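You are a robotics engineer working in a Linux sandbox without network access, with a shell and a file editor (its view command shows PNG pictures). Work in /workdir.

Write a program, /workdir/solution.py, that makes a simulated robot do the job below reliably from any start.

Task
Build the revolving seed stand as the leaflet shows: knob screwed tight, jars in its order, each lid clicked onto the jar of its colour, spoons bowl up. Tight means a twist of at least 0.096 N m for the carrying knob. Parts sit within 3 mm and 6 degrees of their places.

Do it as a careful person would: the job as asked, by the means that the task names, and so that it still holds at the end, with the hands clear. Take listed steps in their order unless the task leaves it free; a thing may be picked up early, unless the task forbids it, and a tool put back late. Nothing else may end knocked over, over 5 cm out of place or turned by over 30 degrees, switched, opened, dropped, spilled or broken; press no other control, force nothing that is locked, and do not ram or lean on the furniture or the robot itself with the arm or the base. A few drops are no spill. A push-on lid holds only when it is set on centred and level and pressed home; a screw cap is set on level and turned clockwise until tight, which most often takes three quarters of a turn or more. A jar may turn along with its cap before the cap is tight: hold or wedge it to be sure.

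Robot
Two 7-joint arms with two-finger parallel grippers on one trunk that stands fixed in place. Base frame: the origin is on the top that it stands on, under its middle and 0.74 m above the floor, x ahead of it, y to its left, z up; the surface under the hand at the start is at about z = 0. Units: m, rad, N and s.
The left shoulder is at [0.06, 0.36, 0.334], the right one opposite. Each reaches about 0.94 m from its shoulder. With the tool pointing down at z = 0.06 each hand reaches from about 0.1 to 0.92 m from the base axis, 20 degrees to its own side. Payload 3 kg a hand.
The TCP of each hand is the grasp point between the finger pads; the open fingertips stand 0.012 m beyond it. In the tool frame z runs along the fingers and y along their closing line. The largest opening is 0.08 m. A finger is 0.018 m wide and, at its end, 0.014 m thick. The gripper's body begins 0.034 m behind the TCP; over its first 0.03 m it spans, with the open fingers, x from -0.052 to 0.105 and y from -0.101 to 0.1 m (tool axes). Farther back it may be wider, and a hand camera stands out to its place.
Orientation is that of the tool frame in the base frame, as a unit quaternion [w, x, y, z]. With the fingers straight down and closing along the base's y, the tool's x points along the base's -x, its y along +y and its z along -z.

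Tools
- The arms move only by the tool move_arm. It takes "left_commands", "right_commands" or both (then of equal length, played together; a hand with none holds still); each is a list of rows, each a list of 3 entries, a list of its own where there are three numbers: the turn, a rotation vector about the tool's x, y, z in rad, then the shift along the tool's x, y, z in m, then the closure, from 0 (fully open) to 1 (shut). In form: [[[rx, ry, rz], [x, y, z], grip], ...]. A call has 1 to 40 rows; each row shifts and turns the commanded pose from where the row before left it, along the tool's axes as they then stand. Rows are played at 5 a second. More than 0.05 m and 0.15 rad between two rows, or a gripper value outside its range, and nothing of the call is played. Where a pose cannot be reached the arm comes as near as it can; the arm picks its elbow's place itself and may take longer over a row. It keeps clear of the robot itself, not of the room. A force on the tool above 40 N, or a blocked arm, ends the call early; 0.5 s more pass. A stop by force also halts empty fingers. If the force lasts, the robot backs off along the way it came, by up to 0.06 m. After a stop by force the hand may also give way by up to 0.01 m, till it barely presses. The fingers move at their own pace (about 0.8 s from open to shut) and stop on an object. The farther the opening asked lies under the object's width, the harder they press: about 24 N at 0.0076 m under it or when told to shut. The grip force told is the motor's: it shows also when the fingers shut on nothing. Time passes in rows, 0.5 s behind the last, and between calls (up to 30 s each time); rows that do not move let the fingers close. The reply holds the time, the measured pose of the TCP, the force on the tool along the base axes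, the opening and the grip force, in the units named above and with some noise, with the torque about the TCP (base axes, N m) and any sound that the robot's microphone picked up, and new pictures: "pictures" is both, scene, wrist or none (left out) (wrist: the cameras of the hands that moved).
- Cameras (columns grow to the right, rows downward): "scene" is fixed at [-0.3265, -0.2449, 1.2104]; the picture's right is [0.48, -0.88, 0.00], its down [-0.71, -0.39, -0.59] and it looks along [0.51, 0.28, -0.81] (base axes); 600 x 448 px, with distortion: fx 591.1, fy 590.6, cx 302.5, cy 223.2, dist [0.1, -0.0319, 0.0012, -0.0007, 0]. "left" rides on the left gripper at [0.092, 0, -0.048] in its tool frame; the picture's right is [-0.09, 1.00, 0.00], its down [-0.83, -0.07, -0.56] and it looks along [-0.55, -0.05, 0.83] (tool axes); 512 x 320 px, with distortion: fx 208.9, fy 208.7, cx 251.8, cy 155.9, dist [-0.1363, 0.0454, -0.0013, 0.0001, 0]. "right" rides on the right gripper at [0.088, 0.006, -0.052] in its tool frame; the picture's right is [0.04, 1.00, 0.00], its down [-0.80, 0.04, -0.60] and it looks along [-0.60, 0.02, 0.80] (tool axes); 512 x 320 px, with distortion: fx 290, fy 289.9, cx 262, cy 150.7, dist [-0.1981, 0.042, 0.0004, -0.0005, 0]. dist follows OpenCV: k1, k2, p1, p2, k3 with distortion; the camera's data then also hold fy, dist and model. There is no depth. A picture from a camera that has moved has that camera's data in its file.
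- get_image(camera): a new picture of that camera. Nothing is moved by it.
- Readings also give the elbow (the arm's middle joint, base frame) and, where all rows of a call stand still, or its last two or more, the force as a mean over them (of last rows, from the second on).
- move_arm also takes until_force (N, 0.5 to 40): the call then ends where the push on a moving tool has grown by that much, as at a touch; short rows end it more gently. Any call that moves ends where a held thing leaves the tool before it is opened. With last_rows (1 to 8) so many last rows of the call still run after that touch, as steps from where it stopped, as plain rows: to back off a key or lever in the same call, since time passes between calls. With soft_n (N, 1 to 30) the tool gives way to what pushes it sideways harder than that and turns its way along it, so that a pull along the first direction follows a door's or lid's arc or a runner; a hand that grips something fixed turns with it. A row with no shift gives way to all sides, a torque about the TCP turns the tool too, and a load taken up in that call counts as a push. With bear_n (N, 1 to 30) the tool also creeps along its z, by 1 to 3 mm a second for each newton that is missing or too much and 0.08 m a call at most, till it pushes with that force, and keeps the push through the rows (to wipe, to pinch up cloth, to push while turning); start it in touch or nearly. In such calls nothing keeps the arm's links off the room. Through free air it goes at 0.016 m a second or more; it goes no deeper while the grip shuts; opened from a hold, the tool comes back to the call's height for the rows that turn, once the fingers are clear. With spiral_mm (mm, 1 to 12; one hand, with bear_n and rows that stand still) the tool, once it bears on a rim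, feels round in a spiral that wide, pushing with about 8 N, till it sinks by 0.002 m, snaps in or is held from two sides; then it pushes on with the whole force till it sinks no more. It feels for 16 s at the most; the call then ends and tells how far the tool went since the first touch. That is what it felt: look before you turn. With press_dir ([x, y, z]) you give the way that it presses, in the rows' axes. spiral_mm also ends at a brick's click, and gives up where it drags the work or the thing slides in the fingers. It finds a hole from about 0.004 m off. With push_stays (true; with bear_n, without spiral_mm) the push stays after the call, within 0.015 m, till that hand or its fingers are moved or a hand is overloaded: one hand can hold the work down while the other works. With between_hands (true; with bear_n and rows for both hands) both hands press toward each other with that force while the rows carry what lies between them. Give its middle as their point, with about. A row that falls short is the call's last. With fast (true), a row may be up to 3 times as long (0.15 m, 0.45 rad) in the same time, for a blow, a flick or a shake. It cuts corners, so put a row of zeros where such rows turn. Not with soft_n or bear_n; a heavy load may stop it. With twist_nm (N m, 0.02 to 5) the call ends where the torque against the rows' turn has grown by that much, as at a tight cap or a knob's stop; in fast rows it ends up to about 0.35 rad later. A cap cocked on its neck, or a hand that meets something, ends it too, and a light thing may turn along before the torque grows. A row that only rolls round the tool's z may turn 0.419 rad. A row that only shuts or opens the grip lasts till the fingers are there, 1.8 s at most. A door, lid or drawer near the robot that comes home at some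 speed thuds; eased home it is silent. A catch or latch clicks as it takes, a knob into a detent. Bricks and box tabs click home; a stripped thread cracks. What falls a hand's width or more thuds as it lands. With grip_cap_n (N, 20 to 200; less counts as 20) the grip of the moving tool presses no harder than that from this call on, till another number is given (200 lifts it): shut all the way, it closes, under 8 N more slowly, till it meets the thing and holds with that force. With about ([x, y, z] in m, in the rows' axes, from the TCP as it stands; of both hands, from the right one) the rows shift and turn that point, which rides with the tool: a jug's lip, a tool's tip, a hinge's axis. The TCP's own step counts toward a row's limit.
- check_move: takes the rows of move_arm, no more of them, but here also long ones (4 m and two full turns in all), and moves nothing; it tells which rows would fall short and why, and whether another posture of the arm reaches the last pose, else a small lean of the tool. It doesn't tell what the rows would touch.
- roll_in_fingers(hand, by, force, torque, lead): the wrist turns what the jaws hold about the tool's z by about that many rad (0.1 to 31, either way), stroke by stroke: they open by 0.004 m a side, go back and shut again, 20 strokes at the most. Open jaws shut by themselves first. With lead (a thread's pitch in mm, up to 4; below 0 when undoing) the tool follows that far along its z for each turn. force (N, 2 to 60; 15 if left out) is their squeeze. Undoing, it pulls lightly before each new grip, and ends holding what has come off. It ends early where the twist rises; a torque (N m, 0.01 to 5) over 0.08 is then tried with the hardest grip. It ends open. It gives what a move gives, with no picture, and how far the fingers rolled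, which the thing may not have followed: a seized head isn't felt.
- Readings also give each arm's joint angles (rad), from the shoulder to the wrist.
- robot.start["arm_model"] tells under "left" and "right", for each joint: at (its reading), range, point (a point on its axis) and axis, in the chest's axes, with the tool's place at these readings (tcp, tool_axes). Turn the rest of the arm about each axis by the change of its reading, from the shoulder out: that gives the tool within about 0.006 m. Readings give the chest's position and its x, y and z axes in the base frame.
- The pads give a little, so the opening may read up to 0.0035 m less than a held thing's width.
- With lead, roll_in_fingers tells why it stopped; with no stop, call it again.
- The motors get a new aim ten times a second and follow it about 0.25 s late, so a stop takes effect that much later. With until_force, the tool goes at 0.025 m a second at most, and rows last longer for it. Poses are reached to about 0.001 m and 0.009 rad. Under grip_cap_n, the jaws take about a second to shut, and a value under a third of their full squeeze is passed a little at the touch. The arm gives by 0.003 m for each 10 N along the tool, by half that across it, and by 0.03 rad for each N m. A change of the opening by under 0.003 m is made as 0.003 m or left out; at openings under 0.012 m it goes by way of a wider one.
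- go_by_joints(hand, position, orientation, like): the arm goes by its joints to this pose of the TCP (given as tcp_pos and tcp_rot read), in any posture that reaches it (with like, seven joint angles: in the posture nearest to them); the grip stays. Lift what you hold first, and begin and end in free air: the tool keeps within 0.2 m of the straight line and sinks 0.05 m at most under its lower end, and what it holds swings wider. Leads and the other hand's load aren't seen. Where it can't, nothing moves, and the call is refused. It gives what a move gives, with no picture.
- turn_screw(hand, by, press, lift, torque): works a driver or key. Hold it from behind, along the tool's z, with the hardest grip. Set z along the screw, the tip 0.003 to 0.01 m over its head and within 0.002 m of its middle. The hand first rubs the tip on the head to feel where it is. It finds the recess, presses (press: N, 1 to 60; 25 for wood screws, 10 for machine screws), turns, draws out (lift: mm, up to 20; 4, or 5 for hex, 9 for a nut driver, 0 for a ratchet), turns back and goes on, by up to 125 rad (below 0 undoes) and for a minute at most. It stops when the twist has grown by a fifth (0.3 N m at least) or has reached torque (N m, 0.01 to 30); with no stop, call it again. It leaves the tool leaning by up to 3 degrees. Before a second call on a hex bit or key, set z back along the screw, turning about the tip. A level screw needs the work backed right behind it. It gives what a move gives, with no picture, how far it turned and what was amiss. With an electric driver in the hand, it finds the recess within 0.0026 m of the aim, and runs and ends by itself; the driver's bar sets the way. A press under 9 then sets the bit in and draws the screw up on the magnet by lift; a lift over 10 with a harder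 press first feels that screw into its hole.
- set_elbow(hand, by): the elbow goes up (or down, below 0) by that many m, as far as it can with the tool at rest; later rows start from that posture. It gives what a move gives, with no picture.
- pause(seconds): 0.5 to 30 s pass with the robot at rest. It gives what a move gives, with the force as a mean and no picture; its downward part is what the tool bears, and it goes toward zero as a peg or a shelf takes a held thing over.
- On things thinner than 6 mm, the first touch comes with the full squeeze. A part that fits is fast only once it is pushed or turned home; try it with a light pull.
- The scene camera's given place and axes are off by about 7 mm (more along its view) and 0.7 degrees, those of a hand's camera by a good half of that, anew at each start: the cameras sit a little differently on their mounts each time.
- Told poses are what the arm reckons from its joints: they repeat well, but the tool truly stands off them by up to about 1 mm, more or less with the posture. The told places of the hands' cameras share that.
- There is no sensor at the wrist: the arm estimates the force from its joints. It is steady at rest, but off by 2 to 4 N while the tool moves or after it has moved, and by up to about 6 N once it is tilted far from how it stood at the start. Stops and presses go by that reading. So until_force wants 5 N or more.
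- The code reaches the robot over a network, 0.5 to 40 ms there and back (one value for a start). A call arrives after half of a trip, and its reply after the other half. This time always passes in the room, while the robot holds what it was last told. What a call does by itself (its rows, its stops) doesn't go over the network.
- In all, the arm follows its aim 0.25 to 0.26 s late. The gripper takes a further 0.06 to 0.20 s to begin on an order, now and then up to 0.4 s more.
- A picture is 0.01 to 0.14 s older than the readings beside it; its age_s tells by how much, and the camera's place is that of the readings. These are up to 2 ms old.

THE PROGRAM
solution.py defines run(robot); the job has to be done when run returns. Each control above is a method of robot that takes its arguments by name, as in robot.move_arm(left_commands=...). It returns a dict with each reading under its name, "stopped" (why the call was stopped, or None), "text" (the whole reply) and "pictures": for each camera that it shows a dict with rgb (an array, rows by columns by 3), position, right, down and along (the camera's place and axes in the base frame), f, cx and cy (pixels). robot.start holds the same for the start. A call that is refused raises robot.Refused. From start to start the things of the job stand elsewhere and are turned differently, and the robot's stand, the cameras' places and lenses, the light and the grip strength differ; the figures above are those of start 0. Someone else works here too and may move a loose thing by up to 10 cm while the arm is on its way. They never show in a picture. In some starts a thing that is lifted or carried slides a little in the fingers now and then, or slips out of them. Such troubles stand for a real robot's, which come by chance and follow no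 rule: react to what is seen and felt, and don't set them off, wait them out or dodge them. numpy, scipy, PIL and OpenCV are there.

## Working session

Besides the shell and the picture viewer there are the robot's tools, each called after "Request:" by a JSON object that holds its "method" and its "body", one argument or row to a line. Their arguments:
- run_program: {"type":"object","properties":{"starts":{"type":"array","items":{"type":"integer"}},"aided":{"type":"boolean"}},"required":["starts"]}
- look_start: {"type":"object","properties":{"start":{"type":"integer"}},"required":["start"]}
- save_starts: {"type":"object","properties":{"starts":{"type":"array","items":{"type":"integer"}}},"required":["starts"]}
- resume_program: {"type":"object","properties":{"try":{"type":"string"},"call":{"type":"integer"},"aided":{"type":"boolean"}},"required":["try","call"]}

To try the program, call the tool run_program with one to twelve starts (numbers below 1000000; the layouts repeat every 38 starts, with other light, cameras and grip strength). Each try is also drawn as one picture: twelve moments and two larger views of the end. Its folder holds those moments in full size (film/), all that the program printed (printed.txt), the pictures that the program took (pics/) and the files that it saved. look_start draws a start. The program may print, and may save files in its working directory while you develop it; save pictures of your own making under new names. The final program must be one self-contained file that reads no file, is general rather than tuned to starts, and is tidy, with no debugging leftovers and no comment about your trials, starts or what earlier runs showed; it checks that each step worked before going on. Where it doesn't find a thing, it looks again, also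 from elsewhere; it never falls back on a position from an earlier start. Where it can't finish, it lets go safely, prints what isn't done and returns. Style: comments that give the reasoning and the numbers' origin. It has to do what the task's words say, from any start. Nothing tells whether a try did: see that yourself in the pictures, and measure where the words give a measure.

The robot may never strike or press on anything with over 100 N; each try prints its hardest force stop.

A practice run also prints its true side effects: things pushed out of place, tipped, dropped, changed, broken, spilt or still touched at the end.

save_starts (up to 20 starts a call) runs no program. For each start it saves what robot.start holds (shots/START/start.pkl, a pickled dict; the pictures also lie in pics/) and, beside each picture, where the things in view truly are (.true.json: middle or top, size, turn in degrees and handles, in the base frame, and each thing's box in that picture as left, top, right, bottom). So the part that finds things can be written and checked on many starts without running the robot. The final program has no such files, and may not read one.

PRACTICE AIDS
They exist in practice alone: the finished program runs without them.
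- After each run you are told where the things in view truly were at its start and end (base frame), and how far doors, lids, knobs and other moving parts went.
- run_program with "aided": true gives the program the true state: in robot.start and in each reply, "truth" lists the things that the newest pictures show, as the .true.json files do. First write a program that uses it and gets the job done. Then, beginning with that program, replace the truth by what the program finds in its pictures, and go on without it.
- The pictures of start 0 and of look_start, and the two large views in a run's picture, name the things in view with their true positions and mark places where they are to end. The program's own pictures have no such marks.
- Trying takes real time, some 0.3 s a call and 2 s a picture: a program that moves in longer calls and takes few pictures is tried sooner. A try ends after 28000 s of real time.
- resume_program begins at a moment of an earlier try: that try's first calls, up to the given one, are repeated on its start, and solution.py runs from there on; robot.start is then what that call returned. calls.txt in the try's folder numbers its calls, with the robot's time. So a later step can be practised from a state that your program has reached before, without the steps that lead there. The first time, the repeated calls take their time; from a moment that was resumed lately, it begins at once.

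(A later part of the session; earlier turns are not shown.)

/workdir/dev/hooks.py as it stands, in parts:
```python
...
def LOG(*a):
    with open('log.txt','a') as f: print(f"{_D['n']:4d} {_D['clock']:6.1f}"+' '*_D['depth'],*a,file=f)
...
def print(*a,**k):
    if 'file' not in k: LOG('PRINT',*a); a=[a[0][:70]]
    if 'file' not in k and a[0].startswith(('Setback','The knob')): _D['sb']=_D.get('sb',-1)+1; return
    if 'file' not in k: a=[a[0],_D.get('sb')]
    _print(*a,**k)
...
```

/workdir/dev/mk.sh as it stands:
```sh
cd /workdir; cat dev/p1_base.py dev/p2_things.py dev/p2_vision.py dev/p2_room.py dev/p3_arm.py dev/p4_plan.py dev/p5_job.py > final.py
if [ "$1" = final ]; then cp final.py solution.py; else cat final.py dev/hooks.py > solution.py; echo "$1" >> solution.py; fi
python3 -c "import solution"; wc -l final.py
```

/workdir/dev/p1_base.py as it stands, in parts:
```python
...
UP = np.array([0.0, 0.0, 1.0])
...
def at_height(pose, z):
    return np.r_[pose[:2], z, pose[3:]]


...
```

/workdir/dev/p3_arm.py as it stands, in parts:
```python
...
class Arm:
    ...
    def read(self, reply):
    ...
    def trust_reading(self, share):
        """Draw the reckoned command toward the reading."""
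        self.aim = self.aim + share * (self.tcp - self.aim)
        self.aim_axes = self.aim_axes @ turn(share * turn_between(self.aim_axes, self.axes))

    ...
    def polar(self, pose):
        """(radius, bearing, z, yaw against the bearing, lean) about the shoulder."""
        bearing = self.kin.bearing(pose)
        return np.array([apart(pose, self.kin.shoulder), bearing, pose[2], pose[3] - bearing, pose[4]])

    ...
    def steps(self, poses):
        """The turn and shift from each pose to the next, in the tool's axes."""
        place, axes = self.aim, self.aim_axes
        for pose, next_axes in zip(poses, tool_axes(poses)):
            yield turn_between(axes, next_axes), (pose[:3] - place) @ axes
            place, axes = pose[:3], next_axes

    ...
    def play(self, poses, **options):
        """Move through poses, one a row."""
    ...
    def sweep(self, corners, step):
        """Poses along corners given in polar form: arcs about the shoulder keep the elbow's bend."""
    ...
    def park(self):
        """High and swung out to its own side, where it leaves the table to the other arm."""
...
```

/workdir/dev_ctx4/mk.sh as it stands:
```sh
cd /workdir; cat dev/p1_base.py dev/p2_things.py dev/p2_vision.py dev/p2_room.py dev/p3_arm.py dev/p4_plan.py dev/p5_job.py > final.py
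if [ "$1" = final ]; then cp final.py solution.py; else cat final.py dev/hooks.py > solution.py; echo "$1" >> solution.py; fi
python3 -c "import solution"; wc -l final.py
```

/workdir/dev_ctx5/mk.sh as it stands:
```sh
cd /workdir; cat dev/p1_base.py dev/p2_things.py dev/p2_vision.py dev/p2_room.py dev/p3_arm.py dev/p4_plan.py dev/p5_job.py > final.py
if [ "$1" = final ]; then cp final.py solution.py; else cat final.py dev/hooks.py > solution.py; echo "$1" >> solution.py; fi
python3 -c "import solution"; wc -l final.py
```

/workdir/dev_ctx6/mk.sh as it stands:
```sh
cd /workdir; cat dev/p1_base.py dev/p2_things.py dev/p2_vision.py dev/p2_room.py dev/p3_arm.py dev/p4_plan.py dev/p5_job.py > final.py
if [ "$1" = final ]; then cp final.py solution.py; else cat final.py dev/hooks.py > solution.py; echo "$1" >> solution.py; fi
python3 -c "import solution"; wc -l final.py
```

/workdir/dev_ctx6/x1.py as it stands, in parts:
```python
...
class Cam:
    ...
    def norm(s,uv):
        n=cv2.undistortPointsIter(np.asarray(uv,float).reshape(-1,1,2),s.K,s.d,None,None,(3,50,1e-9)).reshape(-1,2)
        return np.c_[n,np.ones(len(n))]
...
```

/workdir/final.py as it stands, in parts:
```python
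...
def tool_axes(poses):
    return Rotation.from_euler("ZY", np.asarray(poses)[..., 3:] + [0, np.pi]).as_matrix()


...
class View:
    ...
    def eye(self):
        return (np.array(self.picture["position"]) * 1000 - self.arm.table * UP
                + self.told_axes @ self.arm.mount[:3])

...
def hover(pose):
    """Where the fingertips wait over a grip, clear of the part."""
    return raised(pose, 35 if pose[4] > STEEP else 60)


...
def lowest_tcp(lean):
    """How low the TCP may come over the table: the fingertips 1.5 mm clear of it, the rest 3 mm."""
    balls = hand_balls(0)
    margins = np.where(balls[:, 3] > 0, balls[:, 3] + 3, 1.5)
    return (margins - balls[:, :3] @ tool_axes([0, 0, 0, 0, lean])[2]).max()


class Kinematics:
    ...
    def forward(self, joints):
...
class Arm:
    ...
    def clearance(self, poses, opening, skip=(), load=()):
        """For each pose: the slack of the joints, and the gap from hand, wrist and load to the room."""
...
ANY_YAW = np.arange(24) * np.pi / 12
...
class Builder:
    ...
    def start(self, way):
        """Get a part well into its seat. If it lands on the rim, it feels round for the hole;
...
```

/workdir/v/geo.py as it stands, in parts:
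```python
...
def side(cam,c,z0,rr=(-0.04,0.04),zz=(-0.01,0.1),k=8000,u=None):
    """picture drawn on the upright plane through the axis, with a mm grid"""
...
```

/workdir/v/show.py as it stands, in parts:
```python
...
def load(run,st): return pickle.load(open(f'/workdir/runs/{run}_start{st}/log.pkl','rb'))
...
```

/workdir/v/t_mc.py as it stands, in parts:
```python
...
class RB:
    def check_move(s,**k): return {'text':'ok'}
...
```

```bash
cd /workdir && cat dev/p2_room.py; cat dev/hooks.py; cat dev/t_probe2.py
```

```text
class Room:
    """What stands where."""

    def __init__(self):
        self.shoulders = []
        self.foot, self.bearing, self.dish, self.sleeve, self.plate, self.knob = self.column = [
            Thing("foot", FOOT), Thing("bearing", BEARING), Thing("dish", DISH),
            Thing("sleeve", SLEEVE), Thing("plate", PLATE), Thing("knob", KNOB, axes=turn([0, np.pi / 2, 0]))]
        self.jars = [Thing(name + " jar", JARS[name]) for name in COLOURS]
        self.lids = [Thing(name + " lid", LIDS[name]) for name in COLOURS]
        self.spoons = [Thing(f"spoon {number}", SPOON) for number in (1, 2, 3)]
        self.parts = self.column + self.jars + self.lids + self.spoons  # in the leaflet's order
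        self.leaflet, self.wall = Thing("leaflet", LEAFLET), Thing("wall", WALL)
        self.block = Thing("spoon block", BLOCK)
        self.spread = np.zeros(len(AROUND))  # how far out parts have lain, in each direction
        self.built = []
        self.clockwise = None  # whether green, pink and yellow follow each other so, from above

    @property
    def next_part(self):
        return next((part for part in self.parts if part not in self.built), None)

    def solids(self, skip=()):
        return [part for part in self.parts if part.place is not None and part not in skip]

    @property
    def screens(self):
        """All that may hide an outline."""
        return self.solids() + [self.block] * (self.block.place is not None)

    def gap(self, points, skip=(), wary=True, allowance=0):
        """The distance from each point to the nearest thing, the table apart.

        Wary: more than a hand's reach beyond where the parts lie, other people's things may stand.
        The allowance is added for the robot's own parts, which it also keeps clear of by itself.
        """
        x, y, z = np.moveaxis(points, -1, 0)

        def outside(*excesses):
            return np.sqrt(sum(np.maximum(excess, 0) ** 2 for excess in excesses))

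        # The camera mast's foot, bracket and post, and the arms' bases.
        gaps = [outside(np.hypot(x, y) - 50, z - 70), outside(abs(x + 20) - 90, abs(y) - 25, abs(z - 95) - 25),
                outside(np.hypot(x + 0.23 * (z - 100), y) - 18)]
        gaps += [outside(np.hypot(x - x.clip(shoulder[0] - back, shoulder[0]), y - shoulder[1]) - radius, z - top)
                 for shoulder in self.shoulders for radius, top, back in ((86, 60, 75), (76, 150, 75), (76, 400, 0))]
        gaps = [np.min(gaps, axis=0) + allowance]
        if wary:
            gaps.append(outside(125 - (points @ AROUND.T - self.spread).max(-1), z - 125))
        if self.wall.place is not None:
            gaps.append(outside(-self.wall.local(points)[..., 0]))
        if self.leaflet.place is not None:
            ahead, left, _ = np.moveaxis(self.leaflet.local(points), -1, 0)
            gaps.append(outside(0.5 * (z - 44) - 0.866 * ahead - 5, abs(left - 125) - 218, z - 270))
        if self.block.place is not None:
            along, across, _ = np.moveaxis(abs(self.block.local(points)), -1, 0)
            gaps += [outside(along - 77, across - 27, z - 7), outside(along - 72, across - 15, z - 32)]
        for thing in self.solids(skip):
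            ahead, left, up = np.moveaxis(thing.local(points), -1, 0)
            under = 0 if thing.upright else -up  # the hand comes from above, so never under a thing
            out = np.hypot(ahead, left)
            gaps += [outside(inner - out, out - outer, up - top, under) for inner, outer, top in thing.shape.bulk]
        return np.min(gaps, axis=0)

    # -- the stand ----------------------------------------------------------------------------

    def spoke(self, part):
        """The direction from the spindle to the place of a jar, lid or spoon."""
        slot = (self.parts.index(part) - len(self.column)) % 3
        return self.plate.yaw + (-1 if self.clockwise else 1) * THIRDS[slot] + np.pi * (part in self.spoons)

    def seat(self, part):
        """Where a part's origin is to end."""
        if part in self.column:
            place = self.foot.along(SPINDLE_TOP)
        elif part in self.lids:
            place = self.jars[self.lids.index(part)].along(58)
        else:
            ring = HOLE_RING if part in self.jars else SOCKET_RING
            place = self.plate.place + ring * heading(self.spoke(part))
        return at_height(place, part.handling.home)

    def is_started(self, part):
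        """Whether it is on the spindle, in its hole or on its jar, if perhaps not all the way."""
        return (part is self.next_part and part.place is not None and apart(part.place, self.seat(part)) < 6
                and 10 < part.place[2] < part.handling.entry - 1.5)

    def is_home(self, part):
        """The task allows 3 mm; pictures from above tell a height to about 1 mm."""
        return (part.place[2] < part.handling.home + 3.5 and part.tilt < np.radians(7)
                and (part in self.column or apart(part.middle, self.seat(part)) < 3.5))

    def see_on_seat(self, part, views):
        """Seek a part anywhere between its seat's mouth and home; True if it is there."""
        handling = part.handling
        trial = replace(part, place=self.seat(part), axes=turn(part.yaw * UP))
        heights = np.outer(np.arange(-2, handling.entry - handling.home + 2, 1.5), UP)
        others = [thing for thing in self.screens if thing is not part]
        search([trial], views, level_grid((0, 0), 4.5, 1.5)[:, :, None] + heights,
               either_way(part.shape.period / 2, 0.07), others)
        fit([[trial]], views, ON_ITS_WAY, others)
        # Round steel parts are much alike, and so are a hole's rim and a jar's band, but for their colour.
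        if (search([trial], views, others=others) < SEEN + 0.1 * (part in self.column)
                or trial.place[2] < handling.home - 4
                or part in self.jars + self.lids and colour_match(trial, views) < 0.1):
            return False
        part.become(trial)
        return True

    def see_stand(self, views, reach=12):
        """Bring the stand up to date as a whole, then its plate and jars, which have play."""
        stand = [part for part in self.parts if part in self.built or self.is_started(part)]
        for part in stand[1:len(self.column)]:
            part.place = at_height(self.seat(part), part.place[2])
        search(stand, views, level_grid((0, 0), reach, 2), others=self.screens)
        if self.plate in stand:
            search(stand, views, turns=either_way(THIRDS[1] / 2, 0.035), others=self.screens)
            # After a third of a turn the outline is the same; the jars' colours tell which third it is.
            third = max(map(turn, np.outer(THIRDS, UP)), key=lambda rotation: sum(
                colour_match(replace(part).move(0, rotation, self.foot.place), views)
                for part in stand if part in self.jars + self.lids) + 0.05 * np.trace(rotation))
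            for part in stand:
                part.move(0, third, self.foot.place)
        fit([stand], views, ON_STAND, self.screens)
        if self.plate in stand:
            fit([[self.plate]], views, IN_SEAT, self.screens, reaches=(2, 1.5))
        jars = [[jar] + [lid] * (lid in self.built) for jar, lid in zip(self.jars, self.lids) if jar in self.built]
        if jars:
            fit(jars, views, IN_SEAT, self.screens, reaches=(3, 2, 1.5))
        for spoon in set(self.spoons) & set(self.built):
            spoon.place, spoon.axes = self.seat(spoon), turn(spoon.yaw * UP)
        return search(stand, views, others=self.screens)

    # -- finding ------------------------------------------------------------------------------

    def find_stand(self, views):
        """The stand, where it was or else within reach of a push; and whether the next part is on it."""
        part, before = self.next_part, [replace(thing) for thing in self.built]
        if part is not None and not self.see_on_seat(part, views):
            part.place = None
        if self.see_stand(views) < SEEN + 0.1 and self.see_stand(views, reach=110) < SEEN:
            for thing, was in zip(self.built, before):
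                thing.become(was)
            if self.built != [self.foot]:
                raise Setback("the stand wasn't found")
            self.built.clear()

    def find_leaflet(self, views):
        """The leaflet, by its three lids side by side; their order; and the wall behind it."""
        chart = np.prod([blurred(colour_map(views, colour, 44), 16) for colour in PRINTED], axis=0)
        tries = [replace(self.leaflet, place=place) for place in peaks(chart, 3, 50)]
        scores = [search([leaflet], views, level_grid((0, 0), 24, 4), either_way(0.9, 0.02)) for leaflet in tries]
        if max(scores, default=0) < SEEN:
            raise Setback("the leaflet wasn't found")
        self.leaflet = leaflet = tries[np.argmax(scores)]
        fit([[leaflet]], views, ON_TABLE)
        # The lids are drawn 21.5 mm from the middle; each colour's direction is its weighted mean.
        ring = leaflet.place + (21.5 * AROUND[:, :2] @ SHEET + 44 * UP) @ leaflet.axes.T
        green, pink, yellow = (
            unit(sum(sample(view.likeness(colour, 0.5), view.project(ring))[:, 0] for view in views) @ AROUND)
            for colour in PRINTED)
        self.clockwise = np.cross(pink - green, yellow - green)[2] < 0
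        # The leaflet's prop ends 170 mm behind it. Without a clear edge, the wall is taken to be there.
        self.wall.become(replace(leaflet, place=leaflet.place + leaflet.axes @ [170, 125, 0]))
        wall, away = replace(self.wall), leaflet.axes[:, 0]
        if search([wall], views, np.outer(np.arange(-20, 200, 3), away), either_way(0.35, 0.007)) > 0.2:
            self.wall = wall

    def on_the_table(self, thing, views, zone, tilt, lift, along):
        """Poses in which a thing may rest in this way: by colour, then by outline at the likeliest places."""
        shape, lying = thing.shape, 0 < tilt < np.pi
        z, radius = lift + along * np.cos(tilt), shape.patch[1]
        chart = colour_map(views, shape.colour, z, shape.leeway)
        if lying or shape in (KNOB, SPOON):
            chart = blobs(chart, radius)
        else:
            chart = blurred(chart, radius / 2) * ring_map(views, z, radius)
        level = z if shape is SPOON else 0  # at which nothing else can be where it is
        skip = [thing, *self.built[1:]] if level < 20 else [thing]  # the stand's dish overhangs its foot
        chart *= zone & (self.gap(TABLE + level * UP, skip, wary=False) > 0.4 * radius)
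        turns = either_way(np.pi / 2 if lying else shape.period / 2, min(8 / max(radius, along * lying), 0.3))
        for place, yaw in itertools.product(peaks(chart, 4, radius + 10, 0.02), (0, np.pi)[:1 + lying]):
            if near := [view for view in views if view.shows(place + z * UP)]:
                axes = turn(yaw * UP) @ turn([0, tilt, 0])
                trial = replace(thing, place=at_height(place - along * axes[:, 2], lift), axes=axes)
                search([trial], near, level_grid((0, 0), 12, 2), turns, pivot=place)
                fit([[trial]], near, freedom_of(trial), reaches=(3, 2))
                if self.gap(at_height(trial.along(along), level), skip, wary=False) > 0:
                    yield trial

    def on_other_things(self, thing, views, zone):
        """Poses in which a thing may lie propped, within 150 mm of where it fell."""
        shape, heights = thing.shape, np.arange(5, 130, 10)
        if shape is SPOON:  # brass is much like the yellow of a lid and of its seeds
            brassy = {*self.spoons, self.jars[2], self.lids[2]} & set(self.solids([thing]))
            views = [view.without(brassy) for view in views]
        zone = zone & (np.linalg.norm((TABLE - thing.held_at)[..., :2], axis=2) < 150)
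        charts = np.zeros((len(heights), *zone.shape))
        for chart, z in zip(charts, heights):
            gap = self.gap(TABLE[zone] + z * UP, [thing], wary=False)
            colour = blobs(colour_map(views, shape.colour, z, shape.leeway), shape.patch[1])
            chart[zone] = colour[zone] * (gap > 0) * (gap < max(shape.patch) + 10)
        centres = [at_height(place, heights[charts[:, (TABLE == place).all(2)].argmax()])
                   for place in peaks(charts.max(0), 3, shape.patch[1] + 10, 0.02)]
        for centre in centres + [at_height(thing.held_at, 40)] * (shape.colour is STEEL):  # steel has little colour
            near = [view for view in views if view.shows(centre)]
            for trial in slanted_fits(thing, near, centre) if len(near) > 1 else ():
                if thing in self.lids and not faces_right(trial, near):
                    trial.move(0, turn(np.pi * trial.axes[:, 1]), trial.middle)
                touches = self.gap(trial.surface, [thing], wary=False).min() < 3 + 0.35 * shape.radius
                if trial.propped and touches and trial.surface[:, 2].min() > -5:
                    yield trial

    def sightings(self, thing, views, trials):
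        """Those trial poses that the pictures bear out, with scores. A propped one has more freedom, so counts less."""
        for trial in trials:
            agreement = search([trial], views, others=[other for other in self.screens if other is not thing])
            match = colour_match(trial, views) if thing not in self.lids or faces_right(trial, views) else 0
            if agreement > SEEN and match > 0.1:
                yield agreement * np.sqrt(match) * (0.85 if trial.propped else 1), trial

    def find(self, thing, views, zone=True):
        """Seek a loose thing in a zone of the table; on its other faces too, if it has tumbled or doesn't show."""
        found = []
        for rest in thing.rests:
            found += self.sightings(thing, views, self.on_the_table(thing, views, zone, *rest))
            if found and not thing.tumbled:
                break
            thing.tumbled = True
        if thing.tumbled and thing.held_at is not None:
            found += self.sightings(thing, views, self.on_other_things(thing, views, zone))
        thing.place = None
        if found:
            thing.become(max(found, key=lambda sighting: sighting[0])[1])

    def find_all(self, views, arms=()):
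        """Find every loose part. The plain ones come first: they rule out places for the others,
        and with arms they serve to set those arms' cameras right for the fine ones."""
        def find_each(things):
            for thing in things:
                if thing.place is None:
                    self.find(thing, views)

        for part in self.parts:
            if part not in self.built and not self.is_started(part):
                part.place = None
        find_each([*self.lids, *self.jars, self.foot])
        if arms:
            fit([[thing] for thing in self.solids(self.built[1:]) + [self.leaflet]], views, ON_TABLE, self.screens,
                arms, reaches=(8, 6, 4, 3, 2))
        find_each([self.plate, self.dish, *self.spoons])
        standing = [spoon.place for spoon in self.solids(self.built) if spoon in self.spoons and spoon.upright]
        if len(standing) == 3:
            a, b = max(itertools.combinations(standing, 2), key=lambda pair: apart(*pair))
            self.block.place = at_height((a + b) / 2, 0)
            self.block.axes = turn(np.arctan2(*(b - a)[1::-1]) * UP)
        find_each([self.knob, self.sleeve, self.bearing])
        self.spread = np.max([self.spread] + [AROUND @ part.middle for part in self.solids()], axis=0)

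# ======================= development hooks (not part of the final program) =======================
import pickle,time,traceback,functools
np.set_printoptions(precision=2,suppress=True,linewidth=250)
_D=dict(n=0,pics=[],truth={},clock=0,depth=0,B=None)
def LOG(*a):
    with open('log.txt','a') as f: print(f"{_D['n']:4d} {_D['clock']:6.1f}"+' '*_D['depth'],*a,file=f)
_print=print
def print(*a,**k):
    if 'file' not in k: LOG('PRINT',*a); a=[a[0][:70]]
    if 'file' not in k and a[0].startswith(('Setback','The knob')): _D['sb']=_D.get('sb',-1)+1; return
    if 'file' not in k: a=[a[0],_D.get('sb')]
    _print(*a,**k)
_NAMES={'iron stand foot':'foot','thrust bearing':'bearing','turning dish':'dish','spacer sleeve':'sleeve','jar plate':'plate','carrying knob':'knob','seed spoon':'spoon','steel canister lid':'canister'}
def _tn(n): return _NAMES.get(n,n.replace('seed ','').replace('jar lid','lid'))
def _cmp(t):
    if t.place is None: return f'{t.name}:None'
    T=_D['truth'].get('spoon' if t.shape is SPOON else t.name); s=f'{t.name}{t.place.round(1)}t{np.degrees(t.tilt):.1f}'
    if not T: return s
    u=min(T,key=lambda u:apart(np.array(u['centre'])*1000,t.middle)); e=t.middle+_D['arm'].table*UP-np.array(u['centre'])*1000
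    return s+f" err{e.round(1)}T{u['tilt']}"
class _Robot:
    def __init__(s,r): s.r=r; s.start=r.start; s.Refused=r.Refused
    def __getattr__(s,name):
        def call(**k):
            r=getattr(s.r,name)(**k); _D['n']+=1; _D['clock']=r.get('clock',_D['clock'])
            if name=='get_image':
                g={}
                for t in r.get('truth') or []: g.setdefault(_tn(t['name']),[]).append(t)
                _D['truth'].update(g); _D['last']=r.get('truth')
            if name=='check_move' and 'short' in r['text']: LOG('check',r['text'][:260].replace('\n',' '))
            if name=='go_by_joints': LOG('! go_by_joints',k['hand'],_D['B'].arms[k['hand']=='right'].joints,r['text'][:100])
            if name=='move_arm':
                h='left' if 'left_commands' in k else 'right'; o={a:b for a,b in k.items() if 'commands' not in a and a!='press_dir'}
                x=' | '.join(l[:200] for l in r['text'].split('\n') if not l.startswith(('stops so far','clock','left_','right_','chest','left joints','right joints'))).replace("the force on the tool changed by as much as was asked; the commanded pose now lies on the row's line, as far along as the tool got",'touch')
                LOG('.',h[0],len(k[h+'_commands']),o or '',(np.array(r[h+'_tcp_pos'])*1000).round(1),'F',np.array(r[h+'_contact_force']).round(0),'M',r[h+'_ft_torque'][2],'w',round(r[h+'_gripper_width']*1000,1),r[h+'_gripper_force'],x)
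            return r
        return call
def _wrap(cls,name,after=None,before=None):
    f=getattr(cls,name)
    @functools.wraps(f)
    def g(self,*a,**k):
        if before: LOG('>',name,before(self,*a,**k))
        _D['depth']+=1
        try: r=f(self,*a,**k)
        except Setback as e:
            if not getattr(e,'told',0): e.told=1; LOG('!',name,e,'score',_D.get('score'),_D.get('who'))
            raise
        finally: _D['depth']-=1
        if after: LOG('<',name,after(self,r,*a,**k))
        return r
    setattr(cls,name,g)
_search=search
def search(g,*a,**k):
    r=_search(g,*a,**k); _D['score']=round(float(r),2)
    if len(g[-1].shape.profile): _D['who']=_cmp(g[-1])
    return r
_view=Arm.view
def _v(a):
    _D['arm']=a; v=_view(a); p=dict(v.picture); rm=a.room
    p.update(hand=a.side,tcp=a.tcp+a.table*UP,axes=a.axes,w=a.width,truth=_D.get('last'),n=_D['n'],mount=a.mount,table=a.table,load=a.load and a.load.name,built=[t.name for t in rm.built],flags={t.name:(t.tumbled,t.held_at) for t in rm.parts},cw=rm.clockwise,spread=rm.spread,things={t.name:(t.place,t.axes) for t in rm.parts+[rm.leaflet,rm.wall,rm.block]})
    _D['pics'].append(p); LOG('. pic',len(_D['pics'])-1); return v
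Arm.view=_v
_wrap(Room,'find_leaflet',lambda s,r,v:(s.leaflet.place,round(np.degrees(s.leaflet.yaw)),s.clockwise,'wall',s.leaflet.local(s.wall.place),round(np.degrees(s.wall.yaw)),_D['score']))
_wrap(Room,'find_all',lambda s,r,*a:' '.join(c for c in (_cmp(t) for t in s.parts) if 'err' not in c or max(abs(float(x)) for x in c.split('err[')[1].split(']')[0].split()[:2])>4))
_wrap(Room,'see_stand',lambda s,r,*a,**k:f'{r:.2f} '+_cmp(s.foot)+(f' plate yaw {np.degrees(s.plate.yaw):.1f} t{np.degrees(s.plate.tilt):.1f} {s.plate.place-s.foot.place}' if s.plate in s.built else ''))
_wrap(Builder,'calibrate',lambda s,r,a:(a.side,round(a.table,2),a.mount*[1,1,1,1e3,1e3,1e3]),lambda s,a:a.mount*[1,1,1,1e3,1e3,1e3])
_wrap(Builder,'see_part',lambda s,r,p,v:f"{_D['score']} "+_cmp(p))
_wrap(Builder,'see_load',lambda s,r,a:f"{_D['score']} {a.in_hand.place} {a.in_hand.axes[:,2]} "+_cmp(a.load),lambda s,a:f'{a.in_hand.place} {a.in_hand.axes[:,2]}')
_wrap(Builder,'take',None,lambda s,w:f'=== {w.part.name} {w.arm.side} {w.pick.round(1)} -> {w.drop.round(1)} seat={w.to_seat}')
_wrap(Room,'see_on_seat',lambda s,r,*a:f"{r} {_D['score']} {_D['who']}")
_wrap(Builder,'start',lambda s,r,w:f'miss {(w.part.place-s.room.seat(w.part)).round(1)}')
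for _n in ('lower','click','screw'): _wrap(Builder,_n,lambda s,r,a,p:f'felt {p.place[2]-p.handling.home:.1f}')
_wrap(Builder,'drag',None,lambda s,w:f'=== DRAG {w.part.name} {w.arm.side} {w.pick.round(1)} -> {w.drop.round(1)}')
_wrap(Builder,'carry_stand',None,lambda s,w:f'=== STAND {w.part.name} {w.arm.side} {w.pick.round(1)} -> {w.drop.round(1)}')
_wrap(Builder,'see_tumbled',lambda s,r,p:_cmp(p))
for _n in ('inspect','approach','set_down','advance','drive_home','survey'): _wrap(Builder,_n)
_sight=Room.sightings
def _s(s,t,v,tr):
    o=list(_sight(s,t,v,tr))
    if t.tumbled and o: LOG('< sight',t.name,[(round(float(a),2),b.middle.round().astype(int).tolist(),round(np.degrees(b.tilt))) for a,b in sorted(o,key=lambda x:-x[0])[:3]])
    return o
Room.sightings=_s
DROPS={}  # name -> (height, lean): let it fall once, to practise the recovery
_lift=Builder.lift
def _l(s,arm):
    _lift(s,arm); part=arm.load
    if part.name in DROPS:
        z,lean=DROPS.pop(part.name); spot=s.planner.free_spots(replace(part,shape=KNOB,axes=turn([0,1.5,0])))[0]
        poses=arm.poses(at_height(spot,z),ANY_YAW,lean); c,pose=best_pose(arm,poses,arm.rate(poses,60,[part]),True)
        LOG('! TEST DROP',part.name,pose,c); arm.travel(pose); arm.load=None; arm.grip(70); part.place=None; part.tumbled=True
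        arm.line(at_height(arm.pose,220)); arm.line(np.r_[arm.pose[:4],0]); raise Setback('test drop')
Builder.lift=_l
_init=Builder.__init__
STATE=None
def _i(s,r):
    if STATE: r.start={**STATE['start'],**r.start}
    _init(s,r); _D['B']=s; _D['arm']=s.arms[0]; rm=s.room
    if not STATE: return
    for t in rm.parts+[rm.leaflet,rm.wall,rm.block]:
        p,a=STATE['things'][t.name]; t.place=None if p is None else np.array(p); t.axes=np.array(a)
    rm.built=[t for t in rm.parts if t.name in STATE['built']]; s.clicked=list(rm.built); rm.clockwise=STATE['cw']; rm.spread=np.array(STATE['spread'])
    for a in s.arms:
        if a.side in STATE: a.mount=np.array(STATE[a.side][0]); a.table=STATE[a.side][1]; a.calibrated=True; a.read(r.start); a.trust_reading(1)
Builder.__init__=_i
_run=run
def run(robot):
    try: _run(_Robot(robot))
    except BaseException: LOG('! CRASH',traceback.format_exc()); raise
    finally: LOG('< cpu',round(time.process_time())); pickle.dump(_D['pics'],open('log.pkl','wb'))
def _run(robot):
    b=Builder(robot); room=b.room; room.spread+=900; out=[]
    for a in b.arms:
        s=a.polar(a.pose); a.play(a.sweep([s,at_height(s,390),np.r_[280,s[1],390,0,0]],40)); a.park()
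    for s,n,x,y in [(32,'yellow lid',-47,-82),(35,'pink lid',39,-236)]:
        p=next(t for t in room.parts if t.name==n); p.place=np.array([x,y,0.]); n0=_D['n']
        W=list(b.planner.grips(p)); LOG('= ',s,n,x,y,' '.join(f'{w.arm.side[0]}{w.pick[4]}/{np.degrees(w.pick[3]):.0f}' for w in W),'calls',_D['n']-n0); p.place=None
    a=b.arms[1]; a.opening=60; P=np.array([39,-236.])
    def scan(tag,leans,off=0):
        for lean in leans:
            r=''
            for pose in a.poses(np.r_[P,lowest_tcp(lean)],np.radians(np.arange(40,80,2.5)),lean):
                pose[:3]+=off*heading(pose[3])
                ps=a.sweep([a.polar(x) for x in (a.pose,backed_off(hover(pose)),hover(pose),pose)],15); ps=ps[::-(len(ps)//36+1)][::-1]
                t=robot.r.check_move(**a.rows(a.steps(ps)))['text']
                r+='#' if 'fall short' not in t else '+' if f"{len(ps)} (" not in t else 'a' if 'another posture' in t else 'o' if 'other arm' in t else 'b' if 'body' in t else 'j'
            LOG(f'=  {tag} {lean:5.2f} {r}')
    a.travel(at_height(backed_off(hover(np.r_[P,20,1.0,.98])),170)); a.view(); LOG('= joints',a.joints)
    scan('plain',(.88,.92,.96,1.0,1.05)); scan('off5',(.92,1.0),5); scan('off-5',(.92,1.0),-5)
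    for by in (-.01,-.02):
        r=robot.set_elbow(hand='right',by=by); a.read(r); a.trust_reading(1); LOG('= elbow',r['right_elbow'],a.joints); scan('elbow',(.88,.92,.96,1.0))
```

```bash
cd /workdir && ls shots/32/pics shots/35/pics runs | head -60; ls runs/036_start32 runs/036_start32/film; cat v/lg.sh; sh v/lg.sh 036 32 | grep -E 'check' | awk '{$1="";$2="";print}' | sed -E 's/[0-9.]+/N/g; s/(N, )+N/N/g' | sort | uniq -c | sort -rn | head -12 | cut -c1-260
```

```text
runs:
003_start15
004_start15
005_start15
006_start15
007_start15
008_start15
009_start15
010_start15
011_start0
011_start12
011_start4
012_start15
013_start15
014_start15
015_start15
016_start15
017_start15
018_start15
019_start15
020_start15
021_start15
022_start0
022_start13
022_start22
022_start3
022_start32
022_start37
022_start4
022_start7
023_start15
023_start7
024_start1
024_start15
024_start7
025_start1
025_start15
025_start7
026_start7
027_start0
027_start1
027_start5
027_start7
028_start1
028_start7
029_start15
029_start7
030_start3
031_start32
032_start3
033_start35
034_start13
034_start22
034_start3
034_start32
034_start35
034_start37
035_start2
035_start6
036_start13
runs/036_start32:
calls.txt
film
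film.png
log.pkl
log.txt
pics
printed.txt
solution.py

runs/036_start32/film:
00_0s.png
01_57s.png
02_118s.png
03_190s.png
04_295s.png
05_461s.png
06_708s.png
07_876s.png
08_1079s.png
09_1330s.png
10_1653s.png
11_1986s.png
# lg.sh run start [from to]
f=/workdir/runs/$1_start$2/log.txt
if [ -z "$3" ]; then grep -E '===| ! |felt|see_on_seat|cpu|find_all .' $f | sed 's/  */ /g; s/> take //; s/ seat=True//' | cut -c1-170; elif [ -z "$4" ]; then grep -v '^ *[0-9]* *[0-9.]* *[.>] ' $f | sed 's/  */ /g'| cut -c1-190;  else awk -v a=$3 -v b=$4 '$1>=a && $1<=b' $f | sed "s/  */ /g; s/'until_force': /uf/"| cut -c1-200; fi
```

```bash
cd /workdir && ls shots/32 shots/35 pics | head -30; sh v/lg.sh 036 32 | tail -22; grep -c check runs/036_start32/log.txt; grep check runs/036_start32/log.txt | tail -5 | cut -c1-330
```

```text
pics:

shots/32:
pics
start.pkl

shots/35:
pics
start.pkl
2259 1589.8 < see_on_seat False 0.5 yellow lid[358.2 130.8 76.8]t4.8 err[405.5 213.2 77.3]T0
2278 1608.6 ! see_tumbled the left arm finds no clear way score -0.08 spoon 3[ 531. -299.5 8. ]t0.2 err[ 309. -171.6 0.5]T2
2310 1636.7 < see_on_seat False 0.42 yellow lid[356.2 129.1 78.5]t2.5 err[403.5 211.3 79. ]T0
2329 1654.9 ! see_tumbled the left arm finds no clear way score 0.16 spoon 3[529.1 32.6 8. ]t1.2 err[263.8 69.8 0.4]T2
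2361 1681.2 < see_on_seat False 0.48 yellow lid[357.8 130.1 76.7]t4.1 err[405.1 212.4 77.2]T0
2380 1699.7 ! see_tumbled the left arm finds no clear way score 0.23 spoon 3[ 415.6 -132.9 7.9]t0.9 err[149.3 -94.1 0.4]T2
2412 1724.7 < see_on_seat False 0.49 yellow lid[357.9 130.6 77. ]t5.7 err[405.4 213. 77.4]T0
2412 1724.7 < find_all spoon 3[236.7 -83.6 8. ]t0.3 err[-4.1 -0.7 0.5]T4
2431 1742.1 ! see_tumbled the left arm finds no clear way score 0.23 spoon 3[510.8 12.7 8. ]t0.7 err[244.1 50.7 0.5]T2
2463 1769.9 < see_on_seat False 0.43 yellow lid[356.9 129.1 77.5]t4.1 err[404.2 211.4 78. ]T0
2484 1788.3 ! see_tumbled the left arm finds no clear way score 0.14 spoon 3[528.9 32.7 8. ]t0.8 err[263.6 70.5 0.5]T2
2516 1815.7 < see_on_seat True 0.37 yellow lid[356.6 124.7 81.1]t5.1 err[404.1 206.9 81.6]T0
2516 1815.7 < find_all yellow lid[356.3 124.7 81.1]t5.1 err[403.8 206.9 81.6]T0
2522 1832.7 === yellow lid left [357.6 125.2 97. 1.5 0.4] -> [360.3 125.9 98.9 1.5 0.4]
2533 1845.6 ! take the fingers missed the yellow lid score 0.37 yellow lid[360.7 118.3 81.1]t5.1 err[408.2 200.5 81.4]T0
2568 1876.3 < see_on_seat False 0.5 yellow lid[356.1 129.2 78.9]t5.4 err[403.5 211.6 79.4]T0
2587 1894.2 ! see_tumbled the left arm finds no clear way score 0.14 spoon 3[499.8 8.7 8.1]t0.5 err[233.4 47. 0.5]T2
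2619 1922.0 < see_on_seat False 0.46 yellow lid[357.3 129.2 77.3]t3.4 err[404.4 211.6 77.8]T0
2638 1940.5 ! see_tumbled the left arm finds no clear way score 0.13 spoon 3[528.9 32.3 7.9]t0.5 err[263.4 70. 0.4]T2
2670 1968.3 < see_on_seat False 0.47 yellow lid[357.7 130. 77. ]t3.7 err[404.8 212.4 77.5]T0
2689 1985.6 ! see_tumbled the left arm finds no clear way score 0.21 spoon 3[ 416.2 -132.4 8. ]t0.7 err[149.6 -94. 0.5]T2
2689 1985.6 < cpu 511
652
2685 1985.6   check left hand would fall short: row 19, 20, 21, 22, 23, 24, 25, 26, 27, 28, 29 (row 19: the arm would meet the robot's body; short by 0.015 m and 0.0 rad; another posture of the arm reaches the last pose)
2686 1985.6   check left hand would fall short: row 20, 21, 22, 23, 24, 25, 26, 27, 28, 29, 30, 31 (row 20: the arm would meet the robot's body; short by 0.012 m and 0.017 rad; another posture of the arm reaches the last pose)
2687 1985.6   check left hand would fall short: row 15, 16, 17, 18, 19, 20, 21 (row 15: the arm would meet the robot's body; short by 0.065 m and 0.052 rad; another posture of the arm reaches the last pose)
2688 1985.6   check left hand would fall short: row 22, 23, 24, 25, 26, 27, 28 (row 22: the arm would meet the robot's body; short by 0.076 m and 0.157 rad; another posture of the arm reaches the last pose)
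2689 1985.6   check left hand would fall short: row 23, 24, 25, 26, 27, 28, 29 (row 23: the arm would meet the other arm; short by 0.086 m and 0.175 rad; another posture of the arm reaches the last pose)
```

View /workdir/runs/036_start32/film/11_1986s.png

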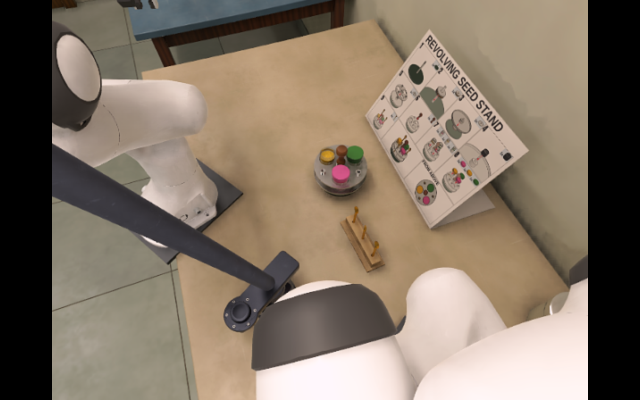

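```bash
cd /workdir && sh dev/mk.sh "" && grep '= ' runs/033_start35/log.txt | grep -v '===' | cut -c1-150 | head -30; cat > v/t_post.py <<'E'
import sys,pickle; sys.path.insert(0,'/workdir')
from final import *
np.set_printoptions(precision=2,suppress=True,linewidth=200)
class R: pass
for s,P in ((32,(-47,-82)),(35,(39,-236)),(3,(67,235))):
    r=R(); r.start=pickle.load(open(f'/workdir/shots/{s}/start.pkl','rb')); b=Builder(r); b.room.spread+=900
    print('start',s)
    for a in b.arms:
        k=a.kin
        def solve(poses,q3,self=k):
            poses = np.atleast_2d(poses)
            goal, bearing = tool_axes(poses), self.bearing(poses)
            joints = np.tile([0.0, 0.5, 0, 2.2, 0.0, 0.9, 0.0], (len(poses), 1))
            joints[:, 0] = bearing * self.axes[0, 2]
            joints[:, 6] = (bearing - poses[:, 3]) * self.axes[0, 2]
            for i in range(40):
                joints[:,2]=q3*min(1,i/20)
                tcp, tool, points, axes = self.forward(joints)
                twist = Rotation.from_matrix(goal @ tool.transpose(0, 2, 1)).as_rotvec()
                error = np.c_[(poses[:, :3] - tcp) / 300, twist]
                rows = np.dstack([np.cross(axes, tcp[:, None] - points) / 300, axes])[:, self.FREE]
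                step = np.linalg.solve(rows @ rows.transpose(0, 2, 1) + 0.002 * np.eye(6), rows @ error[..., None])[..., 0]
                joints[:, self.FREE] += step / np.maximum(1, 2 * abs(step).max(1, keepdims=True))
            slack = np.minimum(joints - self.low, self.high - joints).min(1)
            return joints, np.where(np.linalg.norm(error, axis=1) < 0.003, slack, -1), points
        for q3 in (-1.2,-.8,-.4,0,.4,.8,1.2):
            k.solve=lambda p,q3=q3:solve(p,q3)
            out=[]
            for lean in (-.45,-.2,0,.36,.72,.91):
                poses=a.poses(np.r_[P,lowest_tcp(lean)],ANY_YAW,lean)
                s1,g1=a.clearance(poses,56); s2,g2=a.clearance([hover(p) for p in poses],56)
                ok=(np.minimum(s1,s2)>.03)&(np.minimum(g1,g2)>1.4)
                if ok.any(): out.append(f'{lean}: '+' '.join(f'{p[3]:.1f}({x:.2f})' for p,x in zip(poses[ok],np.minimum(s1,s2)[ok])))
            if out: print(' ',a.side,q3,' | '.join(out))
print(k.low,k.high)
E
OMP_NUM_THREADS=1 python3 v/t_post.py 2>&1 | tail -40
```

```text
1944 final.py
   6    9.2 =  32 yellow lid -47 -82  calls 0
  42    9.2 =  35 pink lid 39 -236  calls 36
  45   16.4 = joints [ 0.39 -0.15  0.89  2.76  0.29  1.48  0.02]
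  45   16.4 =  plain  0.88 ++++++++++++++++
  45   16.4 =  plain  0.92 +++++++++++++++#
  45   16.4 =  plain  0.96 +++++++++++++++#
  45   16.4 =  plain  1.00 +++++++++++++++#
  45   16.4 =  plain  1.05 +++++++++++++++#
  45   16.4 =  off5  0.92 +++++++++++++###
  45   16.4 =  off5  1.00 +++++++++++++###
  45   16.4 =  off-5  0.92 ++++++++++++++++
  45   16.4 =  off-5  1.00 ++++++++++++++++
  46   17.8 = elbow [0.001, -0.2882, 0.647] [ 0.1  -0.26  1.2   2.75  0.37  1.51 -0.07]
  46   17.8 =  elbow  0.88 ++++++++++++++++
  46   17.8 =  elbow  0.92 ++++++++++++++++
  46   17.8 =  elbow  0.96 ++++++++++++++++
  46   17.8 =  elbow  1.00 ++++++++++++++++
  47   19.0 = elbow [-0.0539, -0.2721, 0.627] [-0.06 -0.43  1.39  2.74  0.48  1.58 -0.21]
  47   19.0 =  elbow  0.88 ++++++++++++++++
  47   19.0 =  elbow  0.92 +++++++a++++++++
  47   19.0 =  elbow  0.96 ++b+++++a+++++++
  47   19.0 =  elbow  1.00 bbbb++baa+++++++
start 32
  left -1.2 0.72: -1.6(0.06) | 0.91: -1.8(0.08)
  left -0.8 0.72: -2.4(0.15) -2.1(0.22) | 0.91: -2.4(0.17) -2.1(0.26) -1.8(0.34)
  left -0.4 0.91: -2.4(0.54) -2.1(0.61) -1.8(0.68)
  left 0 0.72: -1.6(1.04) -1.3(1.01) -1.0(0.94) | 0.91: -2.1(0.92) -1.8(0.91)
  left 0.4 -0.45: -5.0(0.64) -4.7(0.78) -4.5(0.79) | 0.72: -1.8(0.98) -1.6(0.99) -1.3(1.00) -1.0(0.93) | 0.91: -2.1(0.86) -1.8(0.85)
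  left 0.8 -0.45: -5.2(0.68) -5.0(0.83) -4.7(0.83) -4.5(0.80) | -0.2: -5.0(0.66) -4.7(0.65) -4.5(0.63) | 0.72: -2.4(0.82) -2.1(0.79) -1.8(0.78) -1.6(0.79) -1.3(0.81) -1.0(0.83) | 0.91: -2.4(0.70) -2.1(0.67) -1.8(0.66)
  left 1.2 -0.45: -5.2(0.46) -5.0(0.44) -4.7(0.42) -4.5(0.40) | -0.2: -5.2(0.50) -5.0(0.49) -4.7(0.47) -4.5(0.45) | 0.72: -2.4(0.38) -2.1(0.36) -1.8(0.34) -1.6(0.32) -1.3(0.30) -1.0(0.27) | 0.91: -2.4(0.29) -2.1(0.27) -1.8(0.25)
  right -0.8 -0.2: 1.0(0.06)
  right -0.4 -0.2: 1.0(0.04) | 0.72: 3.9(0.13) 4.2(0.09) 4.5(0.07) | 0.91: 3.9(0.11) 4.2(0.11) 4.5(0.08)
  right 0 -0.2: 1.0(0.04) | 0.72: 3.9(0.13) 4.2(0.09) 4.5(0.07) | 0.91: 3.9(0.20) 4.2(0.13) 4.5(0.07)
  right 0.4 -0.2: 1.0(0.04) 1.3(0.09) | 0.72: 3.9(0.13) 4.2(0.09) 4.5(0.07) | 0.91: 3.9(0.20) 4.2(0.13) 4.5(0.06)
  right 0.8 0.72: 3.9(0.13) 4.2(0.09) 4.5(0.07) | 0.91: 3.9(0.20) 4.2(0.12) 4.5(0.05)
start 35
  left 0 -0.45: -2.1(0.75) -1.8(0.36) -1.6(0.34) | -0.2: -2.1(0.80) -1.8(0.74) -1.6(0.73) -1.3(0.76) | 0.91: -4.2(0.63)
  left 0.4 -0.45: -2.1(0.53) -1.8(0.36) -1.6(0.23) -1.3(0.13) | -0.2: -2.1(0.83) -1.8(0.84) -1.6(0.87) -1.3(0.91) | 0.91: -4.2(0.58)
  left 0.8 -0.45: -1.8(0.12) | -0.2: -2.1(0.77) -1.8(0.78) -1.6(0.79) -1.3(0.80) | 0.91: -4.2(0.47)
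  left 1.2 -0.45: -1.3(0.29) | -0.2: -2.1(0.30) -1.8(0.31) -1.6(0.33) -1.3(0.35)
  right -0.8 0.91: 1.0(0.10) 1.3(0.12) 1.6(0.09)
  right -0.4 0.91: 1.0(0.08) 1.3(0.11) 1.6(0.12) 1.8(0.12) 2.1(0.10)
  right 0 0.91: 1.0(0.08) 1.3(0.10) 1.6(0.11) 1.8(0.12) 2.1(0.11)
  right 0.4 0.91: 1.0(0.07) 1.3(0.10) 1.6(0.11) 1.8(0.12) 2.1(0.11)
  right 0.8 0.91: 1.0(0.06) 1.3(0.10) 1.6(0.12) 1.8(0.13) 2.1(0.12)
start 3
  left -0.8 0.91: -1.8(0.04) -1.6(0.12) -1.3(0.13) -1.0(0.12) -0.8(0.10)
  left -0.4 0.91: -2.1(0.08) -1.8(0.10) -1.6(0.12) -1.3(0.12) -1.0(0.10) -0.8(0.08)
  left 0 0.91: -2.1(0.09) -1.8(0.11) -1.6(0.11) -1.3(0.11) -1.0(0.10) -0.8(0.07)
  left 0.4 0.91: -2.1(0.09) -1.8(0.11) -1.6(0.12) -1.3(0.11) -1.0(0.09) -0.8(0.06)
  left 0.8 0.91: -2.1(0.11) -1.8(0.12) -1.6(0.13) -1.3(0.11) -1.0(0.09) -0.8(0.06)
  right -0.8 0.72: -0.8(0.60) | 0.91: -0.8(0.64)
  right -0.4 -0.45: 1.8(0.14) 2.1(0.86) 2.4(0.90) | -0.2: 1.8(0.83) 2.1(0.85) | 0.72: 4.2(0.69) -0.8(0.91) | 0.91: 4.2(0.56) -0.8(0.85)
  right 0 -0.45: 1.6(0.33) 2.1(0.77) 2.4(0.90) | -0.2: 1.3(0.75) 1.6(0.72) 1.8(0.75) 2.1(0.81) | 0.72: 4.2(0.74) -0.8(0.92) | 0.91: 4.2(0.56) -0.8(0.93)
  right 0.4 -0.45: 1.3(0.15) 1.6(0.25) 2.1(0.56) 2.4(0.70) | -0.2: 1.3(0.91) 1.6(0.86) 1.8(0.83) 2.1(0.83) | 0.72: 4.2(0.72) -0.8(0.89) | 0.91: 4.2(0.52) -0.8(0.94)
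  right 0.8 -0.45: 1.8(0.14) 2.1(0.17) 2.4(0.69) | -0.2: 1.3(0.80) 1.6(0.79) 1.8(0.78) 2.1(0.77) | 0.72: 4.2(0.64) -0.8(0.62) | 0.91: 4.2(0.43) -0.8(0.80)
  right 1.2 -0.45: 2.4(0.15) | -0.2: 1.3(0.34) 1.6(0.33) 1.8(0.31) 2.1(0.30) | 0.72: 4.2(0.21) -0.8(0.11)
[-2.86 -1.73 -2.86  0.1  -2.86 -0.58 -3.65] [2.86 1.73 2.86 3.04 2.86 3.12 2.08]
```

```bash
cd /workdir && cat > dev/t_probe3.py <<'E'
def _run(robot):
    b=Builder(robot); room=b.room; room.spread+=900; out=[]
    for a in b.arms:
        s=a.polar(a.pose); a.play(a.sweep([s,at_height(s,390),np.r_[280,s[1],390,0,0]],40)); a.park()
    def ask(a,pose):
        t=robot.r.check_move(**a.rows(a.steps([pose])))['text']
        return '#' if 'fall short' not in t else 'a' if 'another posture' in t else '.' 
    for P in ((-47,-82),(39,-236)):
      for a in b.arms:
        a.opening=56
        for lean in (-.45,-.3,-.15,0,.36,.72,.82,.91):
            poses=a.poses(np.r_[P,lowest_tcp(lean)],ANY_YAW,lean)
            r=[ask(a,p) for p in poses]
            r=[x.upper() if x=='a' and ask(a,hover(p))!='.' else x for x,p in zip(r,poses)]
            LOG(f'=  {P} {a.side[0]} {lean:5.2f} '+''.join(r))
E
sh dev/mk.sh "$(cat dev/t_probe3.py)"
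```

```text
1944 final.py
```

Request:
{"method": "run_program", "body": {
  "starts": [32],
  "aided": true
}}

```text
start 32: the program ran to its end; ended at 10 s after 866 calls; force stops 0; side effects: none; picture: runs/037_start32/film.png
truly, at the start (base frame, m): iron stand foot middle [0.365, 0.084, 0.039], turned -107.0 degrees; thrust bearing middle [0.067, -0.09, -0.002], turned -172.0 degrees; turning dish middle [0.295, 0.423, 0.002], turned -106.0 degrees; spacer sleeve middle [0.215, 0.149, 0.001], turned 178.0 degrees; jar plate middle [0.475, 0.209, 0.003], turned 147.0 degrees; green seed jar middle [0.469, 0.044, 0.024], turned -25.0 degrees; yellow seed jar middle [0.259, -0.286, 0.024], turned 143.0 degrees; pink seed jar middle [0.282, 0.185, 0.024], turned 27.0 degrees; seed spoon middle [0.266, -0.038, 0.052], turned -117.0 degrees; seed spoon middle [0.241, -0.083, 0.052], turned -145.0 degrees; seed spoon middle [0.222, -0.128, 0.052], turned -117.0 degrees; carrying knob middle [0.112, 0.086, 0.007], turned 84.0 degrees; green jar lid middle [0.335, -0.167, -0.001], turned -134.0 degrees; yellow jar lid middle [-0.047, -0.082, -0.001], turned -127.0 degrees; pink jar lid middle [0.18, 0.191, -0.001], turned 28.0 degrees; leaflet middle [0.576, -0.066, 0.126], turned -121.0 degrees
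truly, at the end (base frame, m): iron stand foot middle [0.365, 0.084, 0.039], turned -107.0 degrees; thrust bearing middle [0.067, -0.09, -0.002], turned -172.0 degrees; turning dish middle [0.295, 0.423, 0.002], turned -106.0 degrees; spacer sleeve middle [0.215, 0.149, 0.001], turned 178.0 degrees; jar plate middle [0.475, 0.209, 0.003], turned 147.0 degrees; green seed jar middle [0.469, 0.044, 0.024], turned -25.0 degrees; yellow seed jar middle [0.259, -0.286, 0.024], turned 143.0 degrees; pink seed jar middle [0.282, 0.185, 0.024], turned 27.0 degrees; seed spoon middle [0.266, -0.038, 0.052], turned -117.0 degrees; seed spoon middle [0.241, -0.083, 0.052], turned -145.0 degrees; seed spoon middle [0.222, -0.128, 0.052], turned -117.0 degrees; carrying knob middle [0.112, 0.086, 0.007], turned 84.0 degrees; green jar lid middle [0.335, -0.167, -0.001], turned -134.0 degrees; yellow jar lid middle [-0.047, -0.082, -0.001], turned -127.0 degrees; pink jar lid middle [0.18, 0.191, -0.001], turned 28.0 degrees; steel canister lid middle [0.339, -0.519, 0.093], turned 162.0 degrees
```

```bash
cd /workdir && echo "                           0  45 90 135180225270315"; grep '= ' runs/037_start32/log.txt | cut -c13-100
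```

```text
                           0  45 90 135180225270315
=  (-47, -82) l -0.45 .AAA...A................
=  (-47, -82) l -0.30 .AAAA...................
=  (-47, -82) l -0.15 .AAAA...................
=  (-47, -82) l  0.00 ........................
=  (-47, -82) l  0.36 .............a....aA....
=  (-47, -82) l  0.72 .............AAAAAAaa...
=  (-47, -82) l  0.82 ............aaAAAAA.....
=  (-47, -82) l  0.91 ............a..AAA......
=  (-47, -82) r -0.45 .AAAAAAA................
=  (-47, -82) r -0.30 .AAAAAAA................
=  (-47, -82) r -0.15 .AAAAAAA................
=  (-47, -82) r  0.00 ..AAAAA.......A...A.....
=  (-47, -82) r  0.36 .............AA...a.....
=  (-47, -82) r  0.72 .............AAAAAA.....
=  (-47, -82) r  0.82 ............aaAAAAA.....
=  (-47, -82) r  0.91 ............aaAAAa......
=  (39, -236) l -0.45 ........................
=  (39, -236) l -0.30 ........................
=  (39, -236) l -0.15 ........................
=  (39, -236) l  0.00 ........................
=  (39, -236) l  0.36 ........................
=  (39, -236) l  0.72 ........................
=  (39, -236) l  0.82 ........................
=  (39, -236) l  0.91 ....aaA.a...............
=  (39, -236) r -0.45 ........................
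=  (39, -236) r -0.30 ........................
=  (39, -236) r -0.15 ........................
=  (39, -236) r  0.00 ........................
=  (39, -236) r  0.36 ........................
=  (39, -236) r  0.72 ........................
=  (39, -236) r  0.82 ........................
=  (39, -236) r  0.91 ....aaA.a...............
```

```bash
cd /workdir && cat > dev/t_probe3.py <<'E'
def _run(robot):
    b=Builder(robot); room=b.room; room.spread+=900; out=[]
    for a in b.arms:
        s=a.polar(a.pose); a.play(a.sweep([s,at_height(s,390),np.r_[280,s[1],390,0,0]],40)); a.park()
    def ask(a,poses):
        t=robot.r.check_move(**a.rows(a.steps(poses)))['text']
        return '#' if 'fall short' not in t else t[t.index('('):][:150].replace('\n',' ')
    def go(a,goal,**k):
        q=np.roll(Rotation.from_matrix(tool_axes(goal)).as_quat(),1)
        try: r=robot.r.go_by_joints(hand=a.side,position=((goal[:3]+a.table*UP)/1000).tolist(),orientation=q.tolist(),**k)
        except robot.Refused as e: LOG('=  refused',str(e)[:200]); return False
        a.read(r); a.trust_reading(1); LOG('=  went',r['clock'],r['stopped'],a.tcp.round(),a.joints,r[a.side+'_elbow']); return True
    P=(-47,-82)
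    for side,lean,yaw in ((0,-.3,30),(0,.72,240),(0,.72,255),(0,.72,270),(1,-.3,60),(1,0,60),(1,-.45,75),(1,.72,225),(1,.72,255)):
        a=b.arms[side]; a.opening=56; home=a.pose; hj=a.joints.tolist()
        pose=a.poses(np.r_[P,lowest_tcp(lean)],[np.radians(yaw)],lean)[0]
        LOG('= ',a.side,lean,yaw)
        for z in (200,140,100):
            if go(a,at_height(pose,z)):
                LOG('=   down',ask(a,np.linspace(at_height(pose,z),pose,12)[1:]))
                if not go(a,home,like=hj): return
                break
E
sh dev/mk.sh "$(cat dev/t_probe3.py)"
```

```text
1944 final.py
```

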